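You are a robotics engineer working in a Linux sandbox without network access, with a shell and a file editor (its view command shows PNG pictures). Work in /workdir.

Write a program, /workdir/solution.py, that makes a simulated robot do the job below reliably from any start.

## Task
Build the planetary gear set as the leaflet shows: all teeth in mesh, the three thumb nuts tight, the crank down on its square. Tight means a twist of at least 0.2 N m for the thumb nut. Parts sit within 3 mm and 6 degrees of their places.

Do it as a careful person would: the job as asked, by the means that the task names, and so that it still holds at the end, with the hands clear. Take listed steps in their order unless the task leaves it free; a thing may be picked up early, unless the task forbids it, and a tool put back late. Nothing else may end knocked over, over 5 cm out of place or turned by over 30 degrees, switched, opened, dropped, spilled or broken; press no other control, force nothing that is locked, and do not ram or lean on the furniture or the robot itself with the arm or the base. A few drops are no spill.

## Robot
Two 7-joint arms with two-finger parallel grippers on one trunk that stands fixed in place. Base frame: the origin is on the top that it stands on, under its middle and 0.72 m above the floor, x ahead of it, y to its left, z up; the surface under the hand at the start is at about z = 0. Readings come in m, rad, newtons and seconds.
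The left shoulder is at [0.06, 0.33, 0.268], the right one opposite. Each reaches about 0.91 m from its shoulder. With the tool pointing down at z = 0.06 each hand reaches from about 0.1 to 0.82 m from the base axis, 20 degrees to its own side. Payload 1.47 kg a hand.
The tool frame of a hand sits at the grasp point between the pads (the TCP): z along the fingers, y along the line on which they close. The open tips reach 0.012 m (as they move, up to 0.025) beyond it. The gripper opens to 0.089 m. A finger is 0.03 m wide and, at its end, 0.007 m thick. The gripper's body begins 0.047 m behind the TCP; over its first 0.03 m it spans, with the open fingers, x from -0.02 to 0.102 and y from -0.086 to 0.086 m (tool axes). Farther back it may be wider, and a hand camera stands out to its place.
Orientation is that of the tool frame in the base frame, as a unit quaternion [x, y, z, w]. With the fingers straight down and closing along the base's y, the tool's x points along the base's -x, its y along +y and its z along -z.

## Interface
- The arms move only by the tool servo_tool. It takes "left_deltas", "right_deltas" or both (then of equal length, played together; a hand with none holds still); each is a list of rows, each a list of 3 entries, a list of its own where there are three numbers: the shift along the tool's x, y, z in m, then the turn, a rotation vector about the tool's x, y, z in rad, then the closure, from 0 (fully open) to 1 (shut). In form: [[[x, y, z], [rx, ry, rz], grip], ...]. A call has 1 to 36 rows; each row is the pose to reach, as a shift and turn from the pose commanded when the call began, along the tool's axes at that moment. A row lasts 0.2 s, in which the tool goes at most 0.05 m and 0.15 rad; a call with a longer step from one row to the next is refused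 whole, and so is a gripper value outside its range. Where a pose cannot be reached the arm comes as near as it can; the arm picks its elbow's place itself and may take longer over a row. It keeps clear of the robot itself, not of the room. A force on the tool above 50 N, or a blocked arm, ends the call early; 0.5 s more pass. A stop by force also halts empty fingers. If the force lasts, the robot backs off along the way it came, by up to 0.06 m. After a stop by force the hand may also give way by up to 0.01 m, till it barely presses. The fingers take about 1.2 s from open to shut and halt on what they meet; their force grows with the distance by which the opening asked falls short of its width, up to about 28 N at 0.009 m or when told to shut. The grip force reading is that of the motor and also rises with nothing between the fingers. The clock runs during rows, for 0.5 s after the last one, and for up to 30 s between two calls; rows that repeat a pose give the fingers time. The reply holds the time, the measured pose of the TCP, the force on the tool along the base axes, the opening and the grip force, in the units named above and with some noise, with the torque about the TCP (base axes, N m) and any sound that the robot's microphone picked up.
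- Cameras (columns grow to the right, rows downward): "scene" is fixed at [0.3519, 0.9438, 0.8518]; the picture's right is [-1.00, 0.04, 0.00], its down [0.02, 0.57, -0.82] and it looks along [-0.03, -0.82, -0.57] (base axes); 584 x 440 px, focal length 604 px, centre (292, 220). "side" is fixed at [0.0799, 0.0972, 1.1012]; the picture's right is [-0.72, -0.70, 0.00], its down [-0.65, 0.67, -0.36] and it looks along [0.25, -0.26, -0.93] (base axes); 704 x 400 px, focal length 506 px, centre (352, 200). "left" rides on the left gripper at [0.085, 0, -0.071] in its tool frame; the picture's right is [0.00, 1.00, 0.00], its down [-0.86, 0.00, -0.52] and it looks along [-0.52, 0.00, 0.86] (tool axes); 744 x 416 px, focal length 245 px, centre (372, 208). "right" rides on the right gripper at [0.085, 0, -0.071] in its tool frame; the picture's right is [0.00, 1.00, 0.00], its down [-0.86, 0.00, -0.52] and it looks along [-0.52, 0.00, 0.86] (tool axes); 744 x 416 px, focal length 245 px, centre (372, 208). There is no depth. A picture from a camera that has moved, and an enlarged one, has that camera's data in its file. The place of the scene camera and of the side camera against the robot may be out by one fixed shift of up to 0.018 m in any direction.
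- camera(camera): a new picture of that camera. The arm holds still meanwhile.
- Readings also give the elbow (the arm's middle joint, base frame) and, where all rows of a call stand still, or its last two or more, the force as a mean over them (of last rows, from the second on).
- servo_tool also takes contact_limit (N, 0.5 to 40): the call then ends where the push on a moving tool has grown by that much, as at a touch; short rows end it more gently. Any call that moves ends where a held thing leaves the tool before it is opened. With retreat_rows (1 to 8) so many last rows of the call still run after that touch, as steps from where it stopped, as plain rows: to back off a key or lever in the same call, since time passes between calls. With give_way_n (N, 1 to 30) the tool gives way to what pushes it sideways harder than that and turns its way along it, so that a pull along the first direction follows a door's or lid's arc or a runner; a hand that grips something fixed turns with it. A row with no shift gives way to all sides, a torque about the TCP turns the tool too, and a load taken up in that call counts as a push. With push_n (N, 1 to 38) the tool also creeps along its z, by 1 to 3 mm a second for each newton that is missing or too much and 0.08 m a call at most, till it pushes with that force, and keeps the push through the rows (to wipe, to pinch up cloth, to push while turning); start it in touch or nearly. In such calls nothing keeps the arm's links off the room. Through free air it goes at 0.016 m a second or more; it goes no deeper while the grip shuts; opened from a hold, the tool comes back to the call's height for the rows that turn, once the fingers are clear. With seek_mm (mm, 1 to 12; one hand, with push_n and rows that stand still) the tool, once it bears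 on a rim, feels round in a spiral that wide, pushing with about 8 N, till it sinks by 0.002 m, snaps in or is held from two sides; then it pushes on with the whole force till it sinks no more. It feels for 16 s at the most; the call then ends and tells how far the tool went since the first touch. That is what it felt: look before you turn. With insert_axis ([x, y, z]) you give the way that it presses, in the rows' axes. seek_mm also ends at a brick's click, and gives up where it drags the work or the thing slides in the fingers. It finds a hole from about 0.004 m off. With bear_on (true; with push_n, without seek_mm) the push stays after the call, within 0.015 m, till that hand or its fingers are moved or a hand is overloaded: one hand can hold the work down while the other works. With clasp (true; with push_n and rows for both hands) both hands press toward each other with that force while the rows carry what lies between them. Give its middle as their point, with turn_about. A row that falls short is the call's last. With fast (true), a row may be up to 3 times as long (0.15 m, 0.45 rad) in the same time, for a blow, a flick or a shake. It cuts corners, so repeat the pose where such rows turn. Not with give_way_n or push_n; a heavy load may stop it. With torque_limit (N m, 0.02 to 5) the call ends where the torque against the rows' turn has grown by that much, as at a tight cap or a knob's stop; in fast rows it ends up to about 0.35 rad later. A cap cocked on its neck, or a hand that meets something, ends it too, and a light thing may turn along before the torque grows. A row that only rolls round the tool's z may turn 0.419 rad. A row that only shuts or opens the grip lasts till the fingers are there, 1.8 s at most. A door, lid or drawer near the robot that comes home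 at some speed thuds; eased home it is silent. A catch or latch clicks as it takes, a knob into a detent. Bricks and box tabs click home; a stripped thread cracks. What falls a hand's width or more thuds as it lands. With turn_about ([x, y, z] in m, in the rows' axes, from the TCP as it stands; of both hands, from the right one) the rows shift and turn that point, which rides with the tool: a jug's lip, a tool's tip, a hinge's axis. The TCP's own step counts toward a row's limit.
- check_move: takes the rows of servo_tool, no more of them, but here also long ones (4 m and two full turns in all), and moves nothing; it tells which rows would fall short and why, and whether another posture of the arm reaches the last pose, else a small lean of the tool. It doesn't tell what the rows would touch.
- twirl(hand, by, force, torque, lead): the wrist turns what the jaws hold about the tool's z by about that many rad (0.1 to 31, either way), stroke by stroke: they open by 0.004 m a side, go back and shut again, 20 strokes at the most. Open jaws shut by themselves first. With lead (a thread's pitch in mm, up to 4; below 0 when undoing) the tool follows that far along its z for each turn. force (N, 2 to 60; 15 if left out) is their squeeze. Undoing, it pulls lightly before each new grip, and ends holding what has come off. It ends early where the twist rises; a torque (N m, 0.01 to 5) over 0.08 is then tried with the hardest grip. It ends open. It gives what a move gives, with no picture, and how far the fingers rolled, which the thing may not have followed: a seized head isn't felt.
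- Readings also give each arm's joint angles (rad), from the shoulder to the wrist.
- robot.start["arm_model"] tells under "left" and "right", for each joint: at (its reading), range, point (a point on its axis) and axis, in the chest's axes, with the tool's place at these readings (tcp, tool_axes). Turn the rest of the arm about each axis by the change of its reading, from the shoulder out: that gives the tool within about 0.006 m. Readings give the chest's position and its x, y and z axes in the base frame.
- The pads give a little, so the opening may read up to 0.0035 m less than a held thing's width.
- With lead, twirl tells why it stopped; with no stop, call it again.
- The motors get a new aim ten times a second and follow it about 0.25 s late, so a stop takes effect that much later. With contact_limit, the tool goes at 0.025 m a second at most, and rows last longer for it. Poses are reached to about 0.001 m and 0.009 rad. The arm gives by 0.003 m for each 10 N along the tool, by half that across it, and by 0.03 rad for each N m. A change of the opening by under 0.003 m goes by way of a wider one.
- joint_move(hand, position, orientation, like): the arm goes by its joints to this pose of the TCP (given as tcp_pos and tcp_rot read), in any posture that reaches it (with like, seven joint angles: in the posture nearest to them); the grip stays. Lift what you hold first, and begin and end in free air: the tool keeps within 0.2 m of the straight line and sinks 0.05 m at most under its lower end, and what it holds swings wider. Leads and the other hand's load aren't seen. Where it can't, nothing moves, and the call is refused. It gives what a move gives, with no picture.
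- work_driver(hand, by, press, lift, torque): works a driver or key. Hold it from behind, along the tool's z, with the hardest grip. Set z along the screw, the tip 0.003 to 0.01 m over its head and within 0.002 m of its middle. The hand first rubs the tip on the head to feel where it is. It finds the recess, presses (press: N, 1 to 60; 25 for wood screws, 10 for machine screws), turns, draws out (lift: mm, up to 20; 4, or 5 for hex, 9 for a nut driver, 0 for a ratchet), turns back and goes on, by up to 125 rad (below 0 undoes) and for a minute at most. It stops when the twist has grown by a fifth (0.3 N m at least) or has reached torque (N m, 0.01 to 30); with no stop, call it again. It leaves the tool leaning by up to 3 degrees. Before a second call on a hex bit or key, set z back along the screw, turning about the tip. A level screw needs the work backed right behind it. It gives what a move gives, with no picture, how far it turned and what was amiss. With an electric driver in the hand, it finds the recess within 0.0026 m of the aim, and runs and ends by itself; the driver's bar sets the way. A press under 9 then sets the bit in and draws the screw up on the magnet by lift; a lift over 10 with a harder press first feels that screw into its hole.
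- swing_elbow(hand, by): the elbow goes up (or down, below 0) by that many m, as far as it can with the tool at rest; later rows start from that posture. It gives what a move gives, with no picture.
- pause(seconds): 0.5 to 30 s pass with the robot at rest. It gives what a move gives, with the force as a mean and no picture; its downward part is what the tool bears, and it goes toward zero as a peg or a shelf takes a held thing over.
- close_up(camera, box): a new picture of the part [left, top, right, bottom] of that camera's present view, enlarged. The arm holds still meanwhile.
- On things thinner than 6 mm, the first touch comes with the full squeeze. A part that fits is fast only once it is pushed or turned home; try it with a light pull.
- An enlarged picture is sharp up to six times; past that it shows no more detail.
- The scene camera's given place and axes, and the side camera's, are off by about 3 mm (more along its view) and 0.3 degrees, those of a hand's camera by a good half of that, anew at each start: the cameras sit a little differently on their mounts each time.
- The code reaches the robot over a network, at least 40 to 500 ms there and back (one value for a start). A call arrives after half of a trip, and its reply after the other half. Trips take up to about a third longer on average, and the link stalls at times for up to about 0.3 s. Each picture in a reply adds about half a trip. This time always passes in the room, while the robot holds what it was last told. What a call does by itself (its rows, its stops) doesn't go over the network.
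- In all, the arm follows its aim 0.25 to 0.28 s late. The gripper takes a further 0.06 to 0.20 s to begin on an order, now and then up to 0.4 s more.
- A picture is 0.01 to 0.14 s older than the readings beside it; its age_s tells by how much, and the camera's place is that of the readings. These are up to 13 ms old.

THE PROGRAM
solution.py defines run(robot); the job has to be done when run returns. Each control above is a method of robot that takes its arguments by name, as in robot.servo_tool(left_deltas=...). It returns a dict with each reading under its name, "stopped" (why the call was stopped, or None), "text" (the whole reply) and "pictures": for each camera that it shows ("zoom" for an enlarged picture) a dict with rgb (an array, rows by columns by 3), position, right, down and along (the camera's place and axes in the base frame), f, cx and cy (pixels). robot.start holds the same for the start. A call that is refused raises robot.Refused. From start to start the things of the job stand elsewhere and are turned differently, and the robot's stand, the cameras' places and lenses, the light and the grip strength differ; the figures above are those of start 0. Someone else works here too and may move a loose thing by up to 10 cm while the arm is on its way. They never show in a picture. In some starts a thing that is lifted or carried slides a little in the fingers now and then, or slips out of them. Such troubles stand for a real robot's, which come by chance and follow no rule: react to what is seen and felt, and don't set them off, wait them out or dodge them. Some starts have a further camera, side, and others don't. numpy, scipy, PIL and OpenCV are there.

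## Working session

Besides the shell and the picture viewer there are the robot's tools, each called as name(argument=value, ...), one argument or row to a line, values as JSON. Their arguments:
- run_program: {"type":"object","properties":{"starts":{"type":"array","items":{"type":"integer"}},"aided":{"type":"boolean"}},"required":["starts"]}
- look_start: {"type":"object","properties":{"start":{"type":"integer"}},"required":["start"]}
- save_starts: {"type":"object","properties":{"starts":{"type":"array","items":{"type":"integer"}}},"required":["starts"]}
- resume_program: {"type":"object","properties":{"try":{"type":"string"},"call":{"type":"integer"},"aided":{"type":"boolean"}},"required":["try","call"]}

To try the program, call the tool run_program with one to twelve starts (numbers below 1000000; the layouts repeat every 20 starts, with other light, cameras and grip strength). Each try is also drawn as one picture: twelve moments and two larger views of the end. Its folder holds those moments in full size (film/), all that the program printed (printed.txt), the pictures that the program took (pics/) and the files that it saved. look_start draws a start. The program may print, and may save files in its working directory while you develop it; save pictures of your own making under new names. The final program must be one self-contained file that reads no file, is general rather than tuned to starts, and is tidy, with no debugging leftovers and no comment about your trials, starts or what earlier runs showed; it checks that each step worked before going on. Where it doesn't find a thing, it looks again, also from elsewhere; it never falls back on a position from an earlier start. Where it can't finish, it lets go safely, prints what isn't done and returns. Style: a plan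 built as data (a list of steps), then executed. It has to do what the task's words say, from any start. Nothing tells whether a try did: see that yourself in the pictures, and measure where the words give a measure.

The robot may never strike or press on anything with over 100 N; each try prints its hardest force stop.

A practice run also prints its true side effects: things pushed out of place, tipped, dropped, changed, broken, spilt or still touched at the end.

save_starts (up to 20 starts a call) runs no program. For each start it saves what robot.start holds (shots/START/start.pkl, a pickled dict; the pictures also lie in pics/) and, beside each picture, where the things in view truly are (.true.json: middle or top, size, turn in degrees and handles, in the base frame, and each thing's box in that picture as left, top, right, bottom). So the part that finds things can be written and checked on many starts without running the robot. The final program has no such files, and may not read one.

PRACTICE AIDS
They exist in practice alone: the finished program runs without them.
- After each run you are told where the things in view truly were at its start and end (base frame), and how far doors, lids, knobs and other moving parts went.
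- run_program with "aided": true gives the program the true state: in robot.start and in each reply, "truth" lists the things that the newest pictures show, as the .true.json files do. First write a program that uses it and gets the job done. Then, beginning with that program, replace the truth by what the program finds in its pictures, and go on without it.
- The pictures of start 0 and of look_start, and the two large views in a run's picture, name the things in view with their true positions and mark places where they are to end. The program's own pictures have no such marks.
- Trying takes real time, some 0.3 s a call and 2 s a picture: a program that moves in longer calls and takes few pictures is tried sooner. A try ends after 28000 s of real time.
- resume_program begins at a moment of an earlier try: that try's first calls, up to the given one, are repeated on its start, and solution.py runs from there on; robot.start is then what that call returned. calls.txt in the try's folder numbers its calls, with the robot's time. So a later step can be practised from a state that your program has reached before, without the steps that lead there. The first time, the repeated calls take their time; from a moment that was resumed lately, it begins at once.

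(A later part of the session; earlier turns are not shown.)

```bash
cd /workdir && cat src/d_view.py src/e_find.py
```

```text
# ---------------------------------------------------------------- pictures and model fitting

class View:
    """A picture with its camera. The mount is the camera's small offset from its stated place."""

    def __init__(self, picture, mount=None, blocks=()):
        self.rgb = picture["rgb"]
        self.f, self.centre = picture["f"], np.array([picture["cx"], picture["cy"]]) - 0.5
        axes = np.array([picture["right"], picture["down"], picture["along"]], float).T
        self.stated = pose(picture["position"], Rotation.from_matrix(axes).as_matrix())
        self.mount = np.zeros(6) if mount is None else mount
        self.blocks = list(blocks)
        self.masks, self._tones = None, {}

    @property
    def frame(self):
        return nudged(self.stated, self.mount)

    def behind(self, blocks):
        """The same picture without what these (shape, pose) pairs cover."""
        view = copy(self)
        view.blocks, view.masks = [*self.blocks, *blocks], None
        return view

    def project(self, points, frame=None):
        local = apply(inverse(self.frame if frame is None else frame), points)
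        depth = np.maximum(local[..., 2], 1e-3)
        return self.centre + self.f * local[..., :2] / depth[..., None], depth

    def lift(self, pixels, z):
        """Where the rays through these pixels meet the level z."""
        frame = self.frame
        pixels = np.asarray(pixels, float)
        rays = np.concatenate([(pixels - self.centre) / self.f, np.ones(pixels.shape[:-1] + (1,))], -1)
        rays = rays @ frame[:3, :3].T
        return frame[:3, 3] + rays * ((z - frame[2, 3]) / np.minimum(rays[..., 2], -1e-3))[..., None]

    def inside(self, pixels, border=0):
        height, width = self.rgb.shape[:2]
        return (pixels >= border).all(-1) & (pixels[..., 0] < width - 1 - border) & (pixels[..., 1] < height - 1 - border)

    def blocked(self, points, others=(), margin=1.0 * MM):
        """Which points lie behind the fingers or behind the other (shape, pose) pairs."""
        hidden = np.zeros(len(points), bool)
        for shape, place in [*self.blocks, *others]:
            back = inverse(place)
            hidden |= shape.hides(apply(back, points), apply(back, self.frame[:3, 3]), margin)
        return hidden

    def tones(self, blur):
        """Log brightness and two log colour ratios, weighted so that shadows count for little."""
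        blur = round(blur * 2) / 2
        if blur not in self._tones:
            smooth = cv2.GaussianBlur(self.rgb.astype(np.float32), (0, 0), blur)
            r, g, b = np.moveaxis(np.sqrt(smooth + 8.0), -1, 0)
            self._tones[blur] = np.dstack([(r + g + b) / 3, 1.6 * (r - g), 1.2 * (b - g)]) / 10
        return self._tones[blur]


def sample(image, pixels):
    pixels = pixels.astype(np.float32)
    return cv2.remap(image, pixels[..., 0], pixels[..., 1], cv2.INTER_LINEAR, borderMode=cv2.BORDER_REPLICATE)


def visible_edges(view, shape, place, others=()):
    """The shape's edge samples that the view shows: points and tangents in the shape's frame."""
    eye = apply(inverse(place), view.frame[:3, 3])
    points, tangents = shape.edges(eye)
    keep = view.inside(view.project(apply(place, points))[0], 2)
    sight = (eye - points) / np.linalg.norm(eye - points, axis=1, keepdims=True)
    keep &= np.abs((sight * tangents).sum(1)) < 0.97
    points, tangents = points[keep], tangents[keep]
    keep = ~shape.hides(points, eye, -0.12 * MM) & ~view.blocked(apply(place, points), others)
    return points[keep], tangents[keep]


def edge_profiles(view, points, tangents, reach, steps=10):
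    """Contrast across the expected edges, up to reach to both sides. Points are in the base frame."""
    pixels, depth = view.project(points)
    along = view.project(points + 0.2 * MM * tangents)[0] - pixels
    along /= np.linalg.norm(along, axis=1, keepdims=True) + 1e-12
    normals = np.c_[-along[:, 1], along[:, 0]]
    pitch = np.maximum(reach * view.f / depth / steps, 0.35)
    gap = max(1.0, float(np.median(pitch)))
    image = view.tones(max(0.8, 0.7 * gap))
    grid = pixels[:, None] + (pitch[:, None] * np.arange(-steps, steps + 1))[..., None] * normals[:, None]
    change = sum(sample(image, grid + gap * (normals + k * along)[:, None])
                 - sample(image, grid + gap * (k * along - normals)[:, None]) for k in (-1.2, 0, 1.2)) / 3
    return pixels, normals, depth, pitch, np.linalg.norm(change, axis=-1) * view.inside(grid, 1)


def match_edges(view, points, tangents, reach):
    """For each expected edge point the likeliest edge in the picture: pixel, normal, m a pixel, weight."""
    pixels, normals, depth, pitch, contrast = edge_profiles(view, points, tangents, reach)
    steps = contrast.shape[1] // 2
    middle = contrast[:, 1:-1]
    peaks = (middle >= contrast[:, :-2]) & (middle > contrast[:, 2:])
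    merit = peaks * middle / (middle + 0.25) * np.exp(-0.5 * (np.arange(1 - steps, steps) / (0.7 * steps)) ** 2)
    best, each = merit.argmax(1) + 1, np.arange(len(points))
    before, top, after = (contrast[each, best + k] for k in (-1, 0, 1))
    offset = best - steps + np.clip(0.5 * (before - after) / np.minimum(before - 2 * top + after, -1e-9), -0.5, 0.5)
    weight = (merit.max(1) > 0) * np.clip((top - 0.02) / 0.12, 0, 1)
    return pixels + (offset * pitch)[:, None] * normals, normals, depth / view.f, weight


@dataclass
class Fit:
    """Fitted values, the share of the expected edges that were found there, and how many were in view."""
    values: np.ndarray
    support: float
    count: int
    spread: np.ndarray


def fit_edges(scene, sigma, reaches, start=None):
    """Fits parameters so that model edges lie on picture edges.

    scene(values) lists (view, camera frame, shape, pose, other bodies); sigma is each value's prior spread.
    """
    sigma = np.array(sigma, float)
    values = np.zeros(len(sigma)) if start is None else np.array(start, float)
    support, count, spread = 0.0, 0, sigma
    for reach in np.array(reaches) * MM:
        matches = []
        for view, frame, shape, place, others in scene(values):
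            points, tangents = visible_edges(view, shape, place, others)
            seen = inverse(frame) @ place
            found = match_edges(view, apply(view.frame @ seen, points), tangents @ (view.frame @ seen)[:3, :3].T,
                                reach) if len(points) else None
            matches.append((points, found))
        count = sum(len(points) for points, _ in matches)
        if count < 12:
            return Fit(values, 0.0, count, sigma)

        def misses(trial):
            return np.concatenate([((view.project(apply(place, points), frame)[0] - found[0]) * found[1]).sum(1) * found[2]
                                   for (view, frame, _, place, _), (points, found) in zip(scene(trial), matches) if found])

        weight = np.concatenate([found[3] for _, found in matches if found])
        grain = np.concatenate([found[2] for _, found in matches if found])
        noise = np.maximum(0.22 * reach, 0.4 * grain)
        miss = misses(values)
        slope = np.stack([(misses(values + 1e-3 * step) - miss) / 1e-3 for step in np.diag(sigma)], 1)
        step = np.zeros(len(sigma))
        for _ in range(5):
            trust = weight / (1 + ((miss + slope @ step) / noise) ** 2) ** 1.5 / (3 * noise) ** 2
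            normal = slope.T @ (slope * trust[:, None]) + np.eye(len(sigma))
            step = -np.linalg.solve(normal, slope.T @ (trust * miss) + values / sigma)
        values = values + step * sigma
        spread = np.sqrt(np.diag(np.linalg.inv(normal))) * sigma
        close = np.abs(miss + slope @ step) < np.maximum(0.4 * MM, 0.9 * grain)
        support = float(np.mean(close * np.minimum(1, 3 * weight)))
    return Fit(values, support, count, spread)


# ---------------------------------------------------------------- finding things on the mat

BENCH = np.array([[-0.02, -0.72], [0.8, 0.62]])
RESTING = (5 * MM, 5 * MM, 0, 0, 0, 0.15)
ADRIFT = (5 * MM, 5 * MM, 5 * MM, 0.2, 0.2, 0.2)
SURE = 0.38


def on_bench(points):
    return ((points[..., :2] > BENCH[0]) & (points[..., :2] < BENCH[1])).all(-1)


def silhouette(view, shape, place, window=None):
    """The pixels that the shape covers, in the whole picture or in a window (left, top, right, bottom) of it."""
    left, top, right, bottom = (0, 0, *view.rgb.shape[1::-1]) if window is None else window
    mask = np.zeros((bottom - top, right - left), np.uint8)
    pixels = np.clip(view.project(apply(place, shape.vertices))[0] - (left, top), -2000, 2000)
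    for some in np.split(np.round(pixels * 16).astype(np.int32), np.cumsum([len(c) for c in shape.corners])[:-1]):
        cv2.fillConvexPoly(mask, cv2.convexHull(some), 1, cv2.LINE_8, 4)
    return mask > 0


def colour_masks(view):
    """Sorts the pixels by how they differ from the green mat around them."""
    if view.masks is None:
        r, g, b = np.moveaxis(np.log(cv2.GaussianBlur(view.rgb.astype(np.float32), (0, 0), 0.8) + 6), -1, 0)
        tint = np.dstack([r - g, b - g, g])
        seen = np.ones(g.shape, bool)
        for shape, place in view.blocks:
            seen &= ~silhouette(view, shape, place)
        mat = seen & on_bench(view.lift(np.dstack(np.indices(g.shape)[::-1]), 0)) & (g > np.percentile(g, 90) - 1.1)
        mat &= (np.abs(r - b) < 0.2) & (g - 0.6 * r - 0.4 * b > 0.07)
        usual = np.median(tint[mat], axis=0) if mat.any() else np.median(tint, axis=(0, 1))
        change = tint - usual
        for _ in range(3):
            mat = seen & (np.linalg.norm(change[..., :2], axis=-1) < 0.05) & (np.abs(change[..., 2]) < 0.8)
            known = cv2.resize(np.dstack([tint - usual, np.ones_like(g)]) * mat[..., None], None, fx=0.125, fy=0.125,
                               interpolation=cv2.INTER_AREA)
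            known = cv2.resize(cv2.GaussianBlur(known, (0, 0), 2.5), g.shape[::-1])
            change = tint - usual - known[..., :3] / (known[..., 3:] + 0.02)
        red, blue, light = np.moveaxis(change, -1, 0)
        other = seen & (np.hypot(np.hypot(red, blue), 0.08 * light) > 0.08)
        masks = {"red": (red > 0.45) & (blue > -0.2), "blue": blue - red > 0.22, "yellow": (blue < -0.14) & (red > 0.08)}
        grey = ~(masks["red"] | masks["blue"] | masks["yellow"])
        masks.update(pale=grey & (light > 0.05), dark=grey & (light < 0.1), other=other)
        view.masks = {name: mask & other for name, mask in masks.items()} | {"mat": seen & ~other, "seen": seen}
    return view.masks


def blobs(view, colour):
    """Patches that are mostly of that colour: (window, mask in the window)."""
    masks = colour_masks(view)
    for mask in (masks["other"], masks[colour]):
        _, labels, stats, _ = cv2.connectedComponentsWithStats(mask.astype(np.uint8), connectivity=4)
        for label in np.flatnonzero(stats[1:, 4] > 30) + 1:
            x, y, width, height, area = stats[label]
            room = 4 + max(width, height) // 3
            window = max(x - room, 0), max(y - room, 0), min(x + width + room, mask.shape[1]), min(y + height + room, mask.shape[0])
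            cut = np.s_[window[1]:window[3], window[0]:window[2]]
            patch = labels[cut] == label
            if (patch & masks[colour][cut]).sum() > 0.35 * area:
                yield window, patch


def overlay_blob(view, shape, rest, window, patch):
    """Slides the resting shape over the mat till it covers the patch; returns the overlap and the pose."""
    middle, target = apply(rest, shape.middle), cv2.GaussianBlur(patch.astype(np.float32), (0, 0), 1.5)
    pixel = np.argwhere(patch).mean(0)[::-1] + window[:2]
    for last in (False, False, True):
        place = shifted(rest, view.lift(pixel, middle[2]) - middle)
        cover = silhouette(view, shape, place, window)
        if not on_bench(place[:3, 3]) or not 0.4 < cover.sum() / patch.sum() < 2.5:
            return 0.0, place
        if not last:
            match = cv2.filter2D(target, -1, cover.astype(np.float32), borderType=cv2.BORDER_CONSTANT)
            pixel += cv2.minMaxLoc(match)[3] - np.array(patch.shape[::-1]) // 2
    return (cover & patch).sum() / (cover | patch).sum(), place


def refit(views, shape, place, others=(), reaches=(3, 2, 1.2, 0.8), sigma=RESTING, pivot=None, start=np.zeros(6)):
    """Fits a thing's pose to the edges in the views.

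    It shifts and turns along the pivot's axes (those of the base, at its middle) wherever sigma isn't zero.
    """
    free, sigma = np.flatnonzero(sigma), np.array(sigma)
    pivot = pose(apply(place, shape.middle)) if pivot is None else pivot

    def moved(values):
        return nudged(pivot, values @ np.eye(6)[free]) @ inverse(pivot) @ place

    fit = fit_edges(lambda values: [(view, view.frame, shape, moved(values), others) for view in views],
                    sigma[free], reaches, np.array(start)[free])
    return moved(fit.values), fit


def best_fit(trials):
    return max(trials, key=lambda trial: trial[1].support)


@dataclass(eq=False)
class Thing:
    kind: Kind
    place: np.ndarray
    merit: float = 0.0

    @property
    def middle(self):
        return apply(self.place, self.kind.shape.middle)

    @property
    def corners(self):
        return apply(self.place, self.kind.shape.vertices)

    @property
    def upright(self):
        return tilt_of(self.place) < 0.1

    def near(self, other, reach=0.018):
        return length((self.middle - other.middle)[:2]) < reach

    def gap_to(self, other):
        return self.kind.shape.gap(apply(inverse(self.place), other.corners)).min()


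def spot(view, kinds, fallen=False):
    """The things of these kinds that the view shows; with fallen, also those that lie over."""
    found = []
    for kind in kinds:
        for window, patch in blobs(view, kind.colour):
            for rests in kind.rests(fallen):
                if not any(overlay_blob(view, kind.shape, rest, window, patch)[0] for rest in rests[:12:6]):
                    continue
                tried = sorted((overlay_blob(view, kind.shape, rest, window, patch) for rest in rests), key=lambda trial: -trial[0])
                for overlap, place in tried[:4]:
                    if overlap > max(0.5, tried[0][0] - 0.06):
                        place, fit = refit([view], kind.shape, place, reaches=(*(10, 6)[:2 * (kind is PLATE)], 3, 2, 1.2, 0.8))
                        found.append(Thing(kind, place, overlap * fit.support * (1 if tilt_of(place) < 0.1 else 0.93)))
    return distinct(found)


def distinct(things, reach=0.018):
    """Of things that claim the same spot, only the best. Parts may lie on one another, and inside the ring."""
    def rivals(thing, better):
        alike = thing.kind.colour == better.kind.colour or thing.merit <= SURE
        return alike and thing.near(better, reach) and (thing.kind is RING) == (better.kind is RING)

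    kept = []
    for thing in sorted(things, key=lambda thing: -thing.merit):
        if not any(rivals(thing, better) for better in kept):
            kept.append(thing)
    return kept


def clues(view, colour, known):
    """For each pixel: 1 where the colour shows unexplained, -1 where a thing of that colour can't be, else 0."""
    masks = colour_masks(view)
    covered, explained = np.zeros((2, *masks["seen"].shape), bool)
    for thing in known:
        outline = cv2.dilate(silhouette(view, thing.kind.shape, thing.place).astype(np.uint8), np.ones((5, 5))) > 0
        explained[outline] = thing.kind.colour == colour
        covered |= outline & (thing.kind is not PLATE)
    return (masks["seen"] * np.where(masks[colour], ~explained, covered - 1.0)).astype(np.float32)


def hunt(views, kind, known, count=4000):
    """Poses, at any height and tilt, in which such a part would fill the unexplained patches of its colour; best first.

    Random guesses are scored in all views at once; the best of each place and attitude is kept and varied again.
    """
    dice, shape, maps = np.random.default_rng(0), kind.shape, [clues(view, kind.colour, known) for view in views]
    body = shape.filling - shape.middle
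    halo = (shape.radius + 4 * MM) * np.array([heading(k * TAU / 16) for k in range(16)])

    def score(middles, turns):
        points = middles[:, None] + body @ turns.as_matrix().transpose(0, 2, 1)
        total = -1.0 * (points[..., 2].min(1) < -2 * MM)
        for view, clue in zip(views, maps):
            within, around = (sample(clue, pixels) * view.inside(pixels) for pixels, _ in map(view.project, (points, middles[:, None] + halo)))
            total += within.mean(1) - np.maximum(around, 0).mean(1)
        return total

    seeds = [view.lift(np.argwhere(clue > 0)[:, ::-1], dice.uniform(0, 0.09, (clue > 0).sum())) for view, clue in zip(views, maps)]
    seeds = np.vstack([some[on_bench(some)] for some in seeds])
    if not len(seeds):
        return []
    turns = Rotation.from_rotvec(dice.normal(size=(count, 3)) * dice.choice([0.2, 1.3], (count, 1)))
    turns = turns * Rotation.from_rotvec(dice.uniform(0, TAU, (count, 1)) * UP)
    middles = dice.choice(seeds, count) - turns.apply(dice.choice(body, count))
    for step in np.geomspace(12 * MM, 1 * MM, 12):
        scores = score(middles, turns)
        order = np.argsort(-scores)
        niches = np.round(np.c_[middles[:, :2] / max(0.025, shape.radius), 1.3 * turns.apply(UP)])[order]
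        best = order[np.sort(np.unique(niches, axis=0, return_index=True)[1])][:200]
        found = [(middles[k], turns[k], scores[k]) for k in best]
        parents = np.r_[best, best[(len(best) * dice.random(count) ** 3).astype(int)]]
        change = dice.normal(0, step, (len(parents), 6)) * dice.random((len(parents), 1)) * (np.arange(len(parents)) >= len(best))[:, None]
        middles, turns = middles[parents] + change[:, :3], Rotation.from_rotvec(change[:, 3:] * 1.5 / shape.radius) * turns[parents]
    return [Thing(kind, pose(middle, rotation.as_matrix()) @ pose(-shape.middle), merit) for middle, rotation, merit in found if merit > 0.5]


def find_leaflets(views):
    """Searches the bench for pale leaning boards with the mat before and beside their foot."""
    across = np.linspace(-0.2, 0.2, 11)
    board = np.array([(0.149 * up, y, 0.265 * up) for up in (0.04, 0.3) for y in across])
    ground = np.array([(-0.01, y, 0) for y in across] + [(x, side * y, 0) for x in (0.01, 0.03) for side in (-1, 1) for y in (0.22, 0.235)])
    spots = np.array([(x, y, 0) for x in np.arange(0.3, BENCH[1, 0], 0.008) for y in np.arange(-0.6, 0.85, 0.008)])
    score = np.ones(len(spots))
    for points, colour in ((board, "pale"), (ground, "mat")):
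        hits, looks = np.zeros((2, len(spots), len(points)))
        for view in views:
            pixels, masks = view.project(spots[:, None] + points)[0], colour_masks(view)
            seen = view.inside(pixels) * sample(masks["seen"].astype(np.float32), pixels)
            looks += seen
            hits += seen * sample(masks[colour].astype(np.float32), pixels)
        score *= (hits / (looks + 0.2)).mean(1)
    boards = []
    while score.max() > 0.25:
        best = spots[score.argmax()]
        boards.append(refit(views, LEAFLET, pose(best), reaches=(14, 9, 5, 3))[0])
        score[np.abs(spots[:, 1] - best[1]) < 0.42] = 0
    return boards
```

```bash
cd /workdir && cat src/f_hand.py src/g_plan.py src/h_bench.py
```

```text
# ---------------------------------------------------------------- the hands
# A hand's pose is its tool frame turned so that z points up: the camera then sits at -x, the jaws close along y.

FLIP = pose(rotation=np.diag([-1.0, 1.0, -1.0]))
CAMERA = FLIP @ pose([0.085, 0, -0.070], np.array([[0, 1, 0], [-0.855, 0, -0.518], [-0.518, 0, 0.855]]).T)
FULL_OPENING, FINGER_WIDTH = 0.089, 0.03
ROW_SHIFT, ROW_TURN, MOST_ROWS = 0.047, 0.138, 36
WRIST, NEAREST, FARTHEST, ROLL_MARGIN, MOST_SWAY = 0.25, 0.19, 0.71, 0.4, 0.6


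def tip_depth(opening):
    """How far the finger tips reach below the TCP: the jaws swing on parallel links."""
    return float(np.sqrt(0.055 ** 2 - (opening / 2 - 0.009) ** 2) - 0.0296)


def finger_shape(opening):
    """What of the gripper can come between the camera and the work."""
    shape, face, tip = Shape(3), opening / 2 / MM - 0.5, -tip_depth(opening) / MM - 1
    for side in (-1, 1):
        def slab(half, thick):
            return box(-half, half, *sorted((side * face, side * (face + thick))))
        shape.solid(slab(9.5, 8), slab(16, 9), tip, tip + 13)
        shape.solid(slab(16, 11), slab(17, 17), tip + 13, tip + 45)
        shape.solid(slab(19, 25), box(-22, 22, *sorted((side * 10, side * 72))), tip + 42, 80)
    return shape.solid(box(-23, 23, -55, 55), box(-40, 40, -55, 55), 42, 150)


def hand_balls(opening):
    """Spheres (x, y, z, radius) that cover the fingers, the gripper, the camera and the wrist."""
    tip, face, balls = -tip_depth(opening), opening / 2, []
    for side in (-1, 1):
        balls += [(x, side * (face + 0.004), tip + 0.004, 0.004) for x in (-0.012, -0.004, 0.004, 0.012)]
        balls += [(x, side * (face + 0.006), tip + z, 0.006) for x in (-0.01, 0, 0.01) for z in (0.016, 0.028)]
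        balls += [(x, side * (face + 0.013), tip + 0.05, 0.013) for x in (-0.006, 0.006)]
        balls += [(0, side * (face / 2 + 0.04), 0.062, 0.018), (0, side * 0.03, 0.1, 0.038)]
    balls += [(-0.085, 0, 0.075, 0.024), (-0.062, 0, 0.11, 0.016)]
    balls += [(0, 0, z, 0.047) for z in (0.13, 0.17, 0.21, 0.25, 0.29)] + [(0.076, 0, WRIST, 0.05)]
    return np.array(balls)


def pad_points(opening):
    """For each pad, points on its face that are well within its rim."""
    grid = list(product(np.linspace(-0.011, 0.011, 9), np.linspace(0.004, 0.019, 6) - tip_depth(opening)))
    return [np.array([(x, side * opening / 2, z) for x, z in grid]) for side in (-1, 1)]


def lowest(place, balls):
    return (apply(place, balls[:, :3])[:, 2] - balls[:, 3]).min()


def line(start, goal, step=ROW_SHIFT, swivel=ROW_TURN):
    """Evenly spaced poses from after the start up to the goal."""
    change = inverse(start) @ goal
    motion = np.r_[change[:3, 3], turn_vector(change[:3, :3])]
    n = int(np.ceil(max(1, length(motion[:3]) / step, length(motion[3:]) / swivel)))
    return [nudged(start, motion * k / n) for k in range(1, n + 1)]


class Hand:
    """One arm with its gripper and camera, and the part that it holds."""

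    def __init__(self, robot, name):
        self.robot, self.name, self.reply = robot, name, robot.start
        self.shoulder = np.array(robot.start["arm_model"][name]["point"][0][:2]) + robot.start["chest position"][:2]
        self.side = 1 if name == "left" else -1
        self.mount, self.plate = np.zeros(6), None
        self.closure, self.parked = 0.0, False
        self.load, self.grip = None, None

    def reading(self, name):
        return self.reply[f"{self.name}_{name}"]

    @property
    def now(self):
        return pose(self.reading("tcp_pos"), Rotation.from_quat(self.reading("tcp_rot")).as_matrix()) @ FLIP

    @property
    def opening(self):
        return self.reading("opening")

    def holds(self):
        """Whether the jaws are shut on something as wide as the part's grip."""
        return self.closure == 1 and -0.005 < self.opening - self.grip.shut < 0.004

    def balls(self):
        """Spheres that cover the hand and what it holds."""
        if self.load is None:
            return hand_balls(self.opening)
        points = apply(self.load.place, self.load.kind.shape.vertices[::7])
        return np.vstack([hand_balls(self.opening), np.c_[points, np.zeros(len(points))]])

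    def polar(self, place):
        """The wrist's reach and bearing from the shoulder, the height, the roll (within 0 to TAU) and the lean."""
        out = place[:2, 3] + WRIST * place[:2, 2] - self.shoulder
        bearing, yaw = np.arctan2(out[1], out[0]), yaw_of(place)
        lean = turn_vector(turn(-UP * yaw) @ place[:3, :3])[:2]
        return np.array([length(out), bearing, place[2, 3], (yaw - bearing) % TAU, *lean])

    def from_polar(self, reach, bearing, z, roll, lean_x=0.0, lean_y=0.0):
        rotation = turn(UP * (roll + bearing)) @ turn([lean_x, lean_y, 0])
        return pose([*(self.shoulder + reach * heading(bearing)[:2] - WRIST * rotation[:2, 2]), z], rotation)

    def sway(self, place):
        """How far the hand leans out of the arm's upright plane. The elbow follows that lean, and sinks."""
        return abs(place[:3, 2] @ heading(self.polar(place)[1] + TAU / 4))

    def strain(self, place):
        """Zero for an easy pose, about one at the edge of what the arm can do, infinite beyond."""
        (reach, _, _, roll), sway = self.polar(place)[:4], self.sway(place) / MOST_SWAY
        twist = abs(roll - np.pi) / (np.pi - ROLL_MARGIN)
        if not NEAREST <= reach <= FARTHEST or max(twist, sway) > 1:
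            return np.inf
        return max(0.0, (0.27 - reach) / 0.08, (reach - 0.63) / 0.08) + twist ** 4 + sway ** 4

    def rows_to(self, places):
        back, rows, last = inverse(self.now @ FLIP), [], np.zeros(3)
        for place in places:
            step = back @ place @ FLIP
            short = turn_vector(step[:3, :3])
            last = min(short, short * (1 - TAU / max(length(short), 1e-9)), key=lambda vector: length(vector - last))
            rows.append([step[:3, 3].tolist(), last.tolist(), self.closure])
        return rows

    def can_follow(self, places):
        rows = self.rows_to(places[::-1][::1 + len(places) // MOST_ROWS][::-1])
        try:
            verdict = self.robot.check_move(**{f"{self.name}_deltas": rows})["text"]
        except self.robot.Refused as refusal:
            verdict = str(refusal)
        if "every row is in reach" not in verdict: note("      check:", len(rows), verdict[:60], "...", verdict[verdict.find("("):][:200])  #DEV
        return "every row is in reach" in verdict

    def servo(self, rows, **options):
        return self.call(self.robot.servo_tool, **{f"{self.name}_deltas": rows}, **options)

    def call(self, control, **arguments):
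        """Works one of the robot's controls; returns why it stopped, or None."""
        try:
            self.reply = control(**arguments)
        except self.robot.Refused as refusal:
            raise Trouble(f"the robot refused: {refusal}") from None
        if self.reply["stopped"] and "as much as was asked" not in self.reply["stopped"]: note("      stop:", self.reply["stopped"][:250], six(self.now), self.reading("force"), self.opening)  #DEV
        ELBOW.write(f"{self.reply['clock']} {self.name} {self.sway(self.now):.3f} {np.degrees(tilt_of(self.now)):.1f} {self.now[2, 3]:.3f} {self.polar(self.now)[0]:.3f} {' '.join(map(str, self.reading('elbow')))} {' '.join(map(str, self.reading('joint angles')))}\n"); ELBOW.flush()  #DEV
        if "leant" in self.reply["text"]: note("      LEANT", self.reply["text"][self.reply["text"].find("leant") - 20:][:200], self.reading("elbow"))  #DEV
        return self.reply["stopped"]

    def follow(self, places, **options):
        """Runs through the poses; returns why it stopped, or None."""
        while places:
            places = [step for a, b in zip([self.now, *places], places) for step in line(a, b, 0.049, 0.145)]
            count = min([MOST_ROWS, *(k for k, row in enumerate(self.rows_to(places)) if length(row[1]) > 2.8)])
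            some, places = places[:count], places[count:]
            stopped = self.servo(self.rows_to(some), **options)
            if stopped:
                return stopped
            miss = inverse(self.now) @ some[-1]
            if length(miss[:3, 3]) > 0.012 or length(turn_vector(miss[:3, :3])) > 0.05:
                note("      fell short", six(miss), self.reading("joint angles"), self.reply["text"][:300])  #DEV
                return "the arm fell short"
        return None

    def go(self, goal, step=ROW_SHIFT, **options):
        return self.follow(line(self.now, goal, step), **options)

    def unwind(self, goal):
        """Goes by the joints, into a posture with the elbow up and no twist in the arm."""
        tool, bearing = goal @ FLIP, self.polar(goal)[1]
        return self.call(self.robot.joint_move, hand=self.name, position=tool[:3, 3].tolist(),
                         orientation=Rotation.from_matrix(tool[:3, :3]).as_quat().tolist(),
                         like=[-self.side * float(bearing), 0.0, 0.0, 1.8, 0.0, 1.4, 0.0])

    def settle(self, goal, point, tolerance):
        """Corrects the pose till that point of the hand is, seen from above, close enough to where the goal has it."""
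        for _ in range(4):
            if length((apply(self.now, point) - apply(goal, point)) * [1, 1, 0.4]) < tolerance or self.go(goal):
                break

    def aim_jaws(self, opening):
        """The jaws go to this opening during the next move."""
        self.closure = float(np.clip(1 - opening / FULL_OPENING, 0, 1))

    def set_jaws(self, opening):
        self.aim_jaws(opening)
        self.servo([[[0, 0, 0], [0, 0, 0], self.closure]])

    def swing(self, polars):
        """Poses along straight lines in polar coordinates."""
        places = []
        for a, b in zip(polars, polars[1:]):
            rough = [self.from_polar(*polar) for polar in np.linspace(a, b, 5)]
            rows = 4 * max(len(line(p, q, ROW_SHIFT / 8, ROW_TURN / 8)) for p, q in zip(rough, rough[1:])) // 8 + 1
            places += [self.from_polar(*polar) for polar in np.linspace(a, b, rows + 1)[1:]]
        return places

    def routes(self, goal, height):
        """Ways to the goal at no less than that height: direct, upright in front of the shoulder, rising aslant, or higher up."""
        a, b = self.polar(self.now), self.polar(goal)
        wrist = np.pi + self.side * self.reading("joint angles")[6]
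        a[3] = wrist + wrap(a[3] - wrist)
        for extra in (0.0, 0.06, 0.2):
            first, last = (np.r_[end[:2], max(end[2], height + extra), end[3:]] for end in (a, b))
            rise, sink = [a] * bool(first[2] > a[2] + MM), [b] * bool(last[2] > b[2] + MM)
            yield self.swing([*rise, first, last, *sink])
            for reach, slant in ((0.5, 0), (0.38, 0), (0.38, 0.25)):
                by = [np.r_[min(reach, max(0.3, end[0])), np.clip(end[1], -1, 1), end[2:4], 0, 0] for end in (first, last)]
                yield self.swing([*rise, first + slant * (by[0] - first), *by, last, *sink])

    def look(self, points=None):
        """A picture of the whole view, or enlarged around these points."""
        if points is None:
            picture = self.robot.camera(camera=self.name)["pictures"][self.name]
        else:
            whole = self.robot.start["pictures"][self.name]
            size = np.array(whole["rgb"].shape[1::-1], float)
            pixels = np.clip(View(whole).project(points, self.now @ CAMERA)[0], 0, size)
            low, high = pixels.min(0) - 10, pixels.max(0) + 10
            half = size * np.clip(((high - low) / size).max(), 1 / 6, 0.99) / 2
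            middle = np.clip((low + high) / 2, half, size - half)
            window = [round(float(edge), 1) for edge in (*(middle - half), *(middle + half))]
            picture = self.robot.close_up(camera=self.name, box=window)["pictures"]["zoom"]
        return View(picture, self.mount, [(finger_shape(self.opening), self.now)])


# ---------------------------------------------------------------- the plan

STUDS = tuple(tuple(spun((STUD_CIRCLE, 0), k * TAU / 3)) for k in range(3))
PLATE_TOP, GEAR_SEAT, GEAR_TOP, PIN_TOP, BUSH_END = 10, 13, 31, 42, 46
NUT_SEAT, THREAD_TOP, SQUARE_FOOT, STUD_TOP, SQUARE_TOP = 52, 57.2, 63, 67, 79


def yaws(built, kind):
    return [(np.arctan2(thing.place[1, 3], thing.place[0, 3]), yaw_of(thing.place)) for thing in built if thing.kind is kind]


def any_way(built, at):
    return 0.0, 0.0


def into_sun(built, at):
    """The turn, and its period, at which a planet's teeth fall into the sun's gaps."""
    return 2 * np.arctan2(at[1], at[0]) - yaws(built, SUN)[0][1] + TAU / 24, TAU / 12


def over_planets(built, at):
    """The turn at which the ring's teeth fall into the gaps of all planets."""
    wanted = [way + wrap(yaw - way, TAU / 12) / 3 + TAU / 72 for way, yaw in yaws(built, PLANET)]
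    spread = wrap(np.array(wanted) - wanted[0], TAU / 36)
    return wanted[0] + (spread.min() + spread.max()) / 2, TAU / 36


def over_studs(built, at):
    return 0.0, TAU / 3


def on_square(built, at):
    return yaws(built, SUN)[0][1], TAU / 4


@dataclass(frozen=True)
class Step:
    """What to do with which part: where on the plate, and at which heights its underside enters and ends (mm)."""
    name: str
    action: str
    kind: Kind
    at: tuple
    entry: float
    seat: float
    turned: object = any_way

    def place(self, yaw=0.0):
        return pose(np.r_[self.at, self.seat] * MM, yaw=yaw)


PLAN = [
    Step("bush on the middle pin", "fit", BUSH, (0, 0), PIN_TOP, PLATE_TOP),
    *(Step(f"bush on stud {k + 1}", "fit", BUSH, at, STUD_TOP, PLATE_TOP) for k, at in enumerate(STUDS)),
    Step("sun gear on the middle bush", "fit", SUN, (0, 0), BUSH_END, GEAR_SEAT),
    *(Step(f"planet gear {k + 1} in mesh", "fit", PLANET, at, BUSH_END, GEAR_SEAT, into_sun) for k, at in enumerate(STUDS)),
    Step("ring gear in mesh", "fit", RING, (0, 0), GEAR_TOP, PLATE_TOP, over_planets),
    Step("bridge on the studs", "fit", BRIDGE, (0, 0), STUD_TOP, BUSH_END, over_studs),
    *(step for k, at in enumerate(STUDS) for step in (
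        Step(f"thumb nut on stud {k + 1}", "fit", NUT, at, STUD_TOP, THREAD_TOP),
        Step(f"thumb nut {k + 1} tight", "tighten", NUT, at, THREAD_TOP, NUT_SEAT))),
    Step("crank down on the square", "fit", CRANK, (0, 0), SQUARE_TOP, SQUARE_FOOT, on_square),
]


# ---------------------------------------------------------------- what stands where

KIT_WIDTH, KIT_DEPTH = 0.52, 0.34


class Bench:
    """All that is known of the things on the bench. Built things are kept in the plate's frame."""

    def __init__(self, hands):
        self.hands = hands
        self.plate, self.leaflets, self.views = None, [], []
        self.loose, self.built, self.mirages, self.vacated = [], [], [], []
        self.disturbed = False

    def plate_for(self, hand):
        return self.plate if hand.plate is None else hand.plate

    def work(self, hand, *without):
        """(shape, pose) of the parts that are built in."""
        return [(thing.kind.shape, self.plate_for(hand) @ thing.place) for thing in self.built if thing not in without]

    def fixtures(self):
        """(shape, pose) of what stands on the bench and is no part of the job."""
        feet = [(ARM_FOOT, pose([*hand.shoulder, 0])) for hand in self.hands]
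        return [(POST, pose()), *feet, *((LEAFLET, place) for place in self.leaflets)]

    def bodies(self, hand, *without):
        """(shape, pose) of all that stands on the bench."""
        bodies = self.fixtures() + [(SHOULDER, pose([*other.shoulder, 0])) for other in self.hands if other is not hand]
        if self.plate is not None and PLATE not in without:
            bodies.append((PLATE.shape, self.plate_for(hand)))
        return bodies + [(thing.kind.shape, thing.place) for thing in self.loose if thing not in without] + self.work(hand, *without)

    def room(self, hand, places, balls, *without):
        """By how much the spheres keep clear of everything, and of the next work places, beyond each thing's berth."""
        points = np.vstack([apply(place, balls[:, :3]) for place in places])
        radii = np.tile(balls[:, 3], len(places))
        fences = [] if self.plate is None else [(FENCE, pose(self.plate[:3, 3]))]
        return min((shape.gap(apply(inverse(place), points)) - radii).min() - shape.berth
                   for shape, place in self.bodies(hand, *without) + fences)

    def of_the_kit(self, thing):
        """Whether a part of the kit can lie there."""
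        ahead, aside, _ = thing.middle - self.plate[:3, 3]
        afloat = thing.corners[:, 2].min() > 0.04 and np.hypot(ahead, aside) > 0.1
        buried = any(shape.gap(apply(inverse(place), thing.middle[None]))[0] < 0.004 for shape, place in self.fixtures())
        return abs(aside) < KIT_WIDTH and ahead < KIT_DEPTH and not afloat and not buried

    def on_the_mat(self, thing):
        """Whether the thing, seen from above, is clear of the plate."""
        ground = apply(inverse(self.plate), thing.corners) * [1, 1, 0] + UP * 4 * MM
        return self.of_the_kit(thing) and PLATE.shape.gap(ground).min() > 0

    def without_leaflets(self, view):
        """The leaflets' pictures show parts too."""
        return view.behind((LEAFLET, place) for place in self.leaflets)

    def trust(self, thing, reach=0.018):
        """Less than one where such a part has been looked or reached for in vain."""
        return 0.6 ** sum(mirage.kind is thing.kind and mirage.near(thing, reach) for mirage in self.mirages)

    def spot(self, hand, view, kinds, fallen=False):
        """The things that seem to rest on the mat in this view."""
        found = spot(self.without_leaflets(view).behind(self.work(hand)), kinds, fallen)
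        return [replace(thing, merit=thing.merit * self.trust(thing)) for thing in found]

    def hunt(self, hand, views, kind):
        """Rough poses for a part that none of the known things accounts for."""
        plate = self.plate_for(hand)
        known = [Thing(PLATE, plate), *(Thing(thing.kind, plate @ thing.place) for thing in self.built)]
        known += [thing for thing in self.loose if thing.merit > SURE]
        return list(filter(self.of_the_kit, hunt([self.without_leaflets(view) for view in views], kind, known)))

    def locate(self, hand, views, kind):
        """Fits a part that may lie anyhow to views from several sides, and takes it into stock."""
        others = self.bodies(hand, *(thing for thing in self.loose if thing.merit <= SURE))

        def fitted(places):
            return best_fit(refit(views, kind.shape, place, others, (5, 3, 2, 1.2, 0.8), ADRIFT) for place in places)

        if guesses := self.hunt(hand, views, kind)[:8]:
            place, _ = fitted(guess.place for guess in guesses)
            place, fit = fitted(place @ spin for spin in next(kind.rests(False)))
            note("   located", kind.name, six(place), np.degrees(tilt_of(place)), fit.support, fit.count, guesses[0].merit)  #DEV
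            thing = Thing(kind, place)
            if fit.support > 0.3 and fit.support * fit.count > 110 and self.of_the_kit(thing):
                self.take_stock([replace(thing, merit=(fit.support + 0.1) * max(0.5, self.trust(thing)))])

    def wanted(self, kind):
        return kind.count - sum(thing.kind is kind for thing in self.built)

    def lacking(self):
        """The kinds of which a part is missing or in doubt."""
        return [kind for kind in PARTS if sum(thing.kind is kind and thing.merit > SURE for thing in self.loose) < self.wanted(kind)]

    def take_stock(self, found):
        """Keeps the best of the loose things known so far and of those found."""
        found = [thing for thing in distinct(self.loose + found) if thing.merit > 0.2]
        self.loose = [thing for kind in PARTS for thing in [thing for thing in found if thing.kind is kind][:self.wanted(kind)]]
        note("   stock", six(self.plate), *map(six, self.leaflets), [kind.name for kind in self.lacking()])  #DEV
        for thing in found: note("      ", "+" if thing in self.loose else "-", thing.kind.name, six(thing.place), thing.merit)  #DEV

    def free_spots(self, hand, radius):
        """Places in easy reach where the mat was seen bare and nothing is known to stand, the nearest to the plate first."""
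        disc = np.array([heading(angle) * radius * share for angle in np.arange(12) * TAU / 12 for share in (0.3, 0.65, 1)])
        spots = [self.plate[:3, 3] * [1, 1, 0] + (x, y, 0) for x in np.arange(-0.2, 0.13, 0.02) for y in np.arange(-0.38, 0.37, 0.02)]
        spots = np.array([place for place in spots if 0.3 < hand.polar(pose(place))[0] < 0.6 and place[0] > 0.2
                          and all(length(place - thing.middle) > thing.kind.shape.radius for thing in self.loose)])
        bare = np.zeros((len(spots), len(disc)), bool)
        for view in self.views:
            pixels = view.project(spots[:, None] + disc)[0]
            bare |= view.inside(pixels) & (sample(colour_masks(view)["mat"].astype(np.float32), pixels) > 0.5)
        spots = sorted(spots[bare.all(1)], key=lambda place: length(place - self.plate[:3, 3]) + abs(hand.polar(pose(place))[0] - 0.45))
        return (place for place in spots + self.vacated if self.room(hand, [pose(place)], np.array([[0, 0, 0.005, radius]])) > 0)
```

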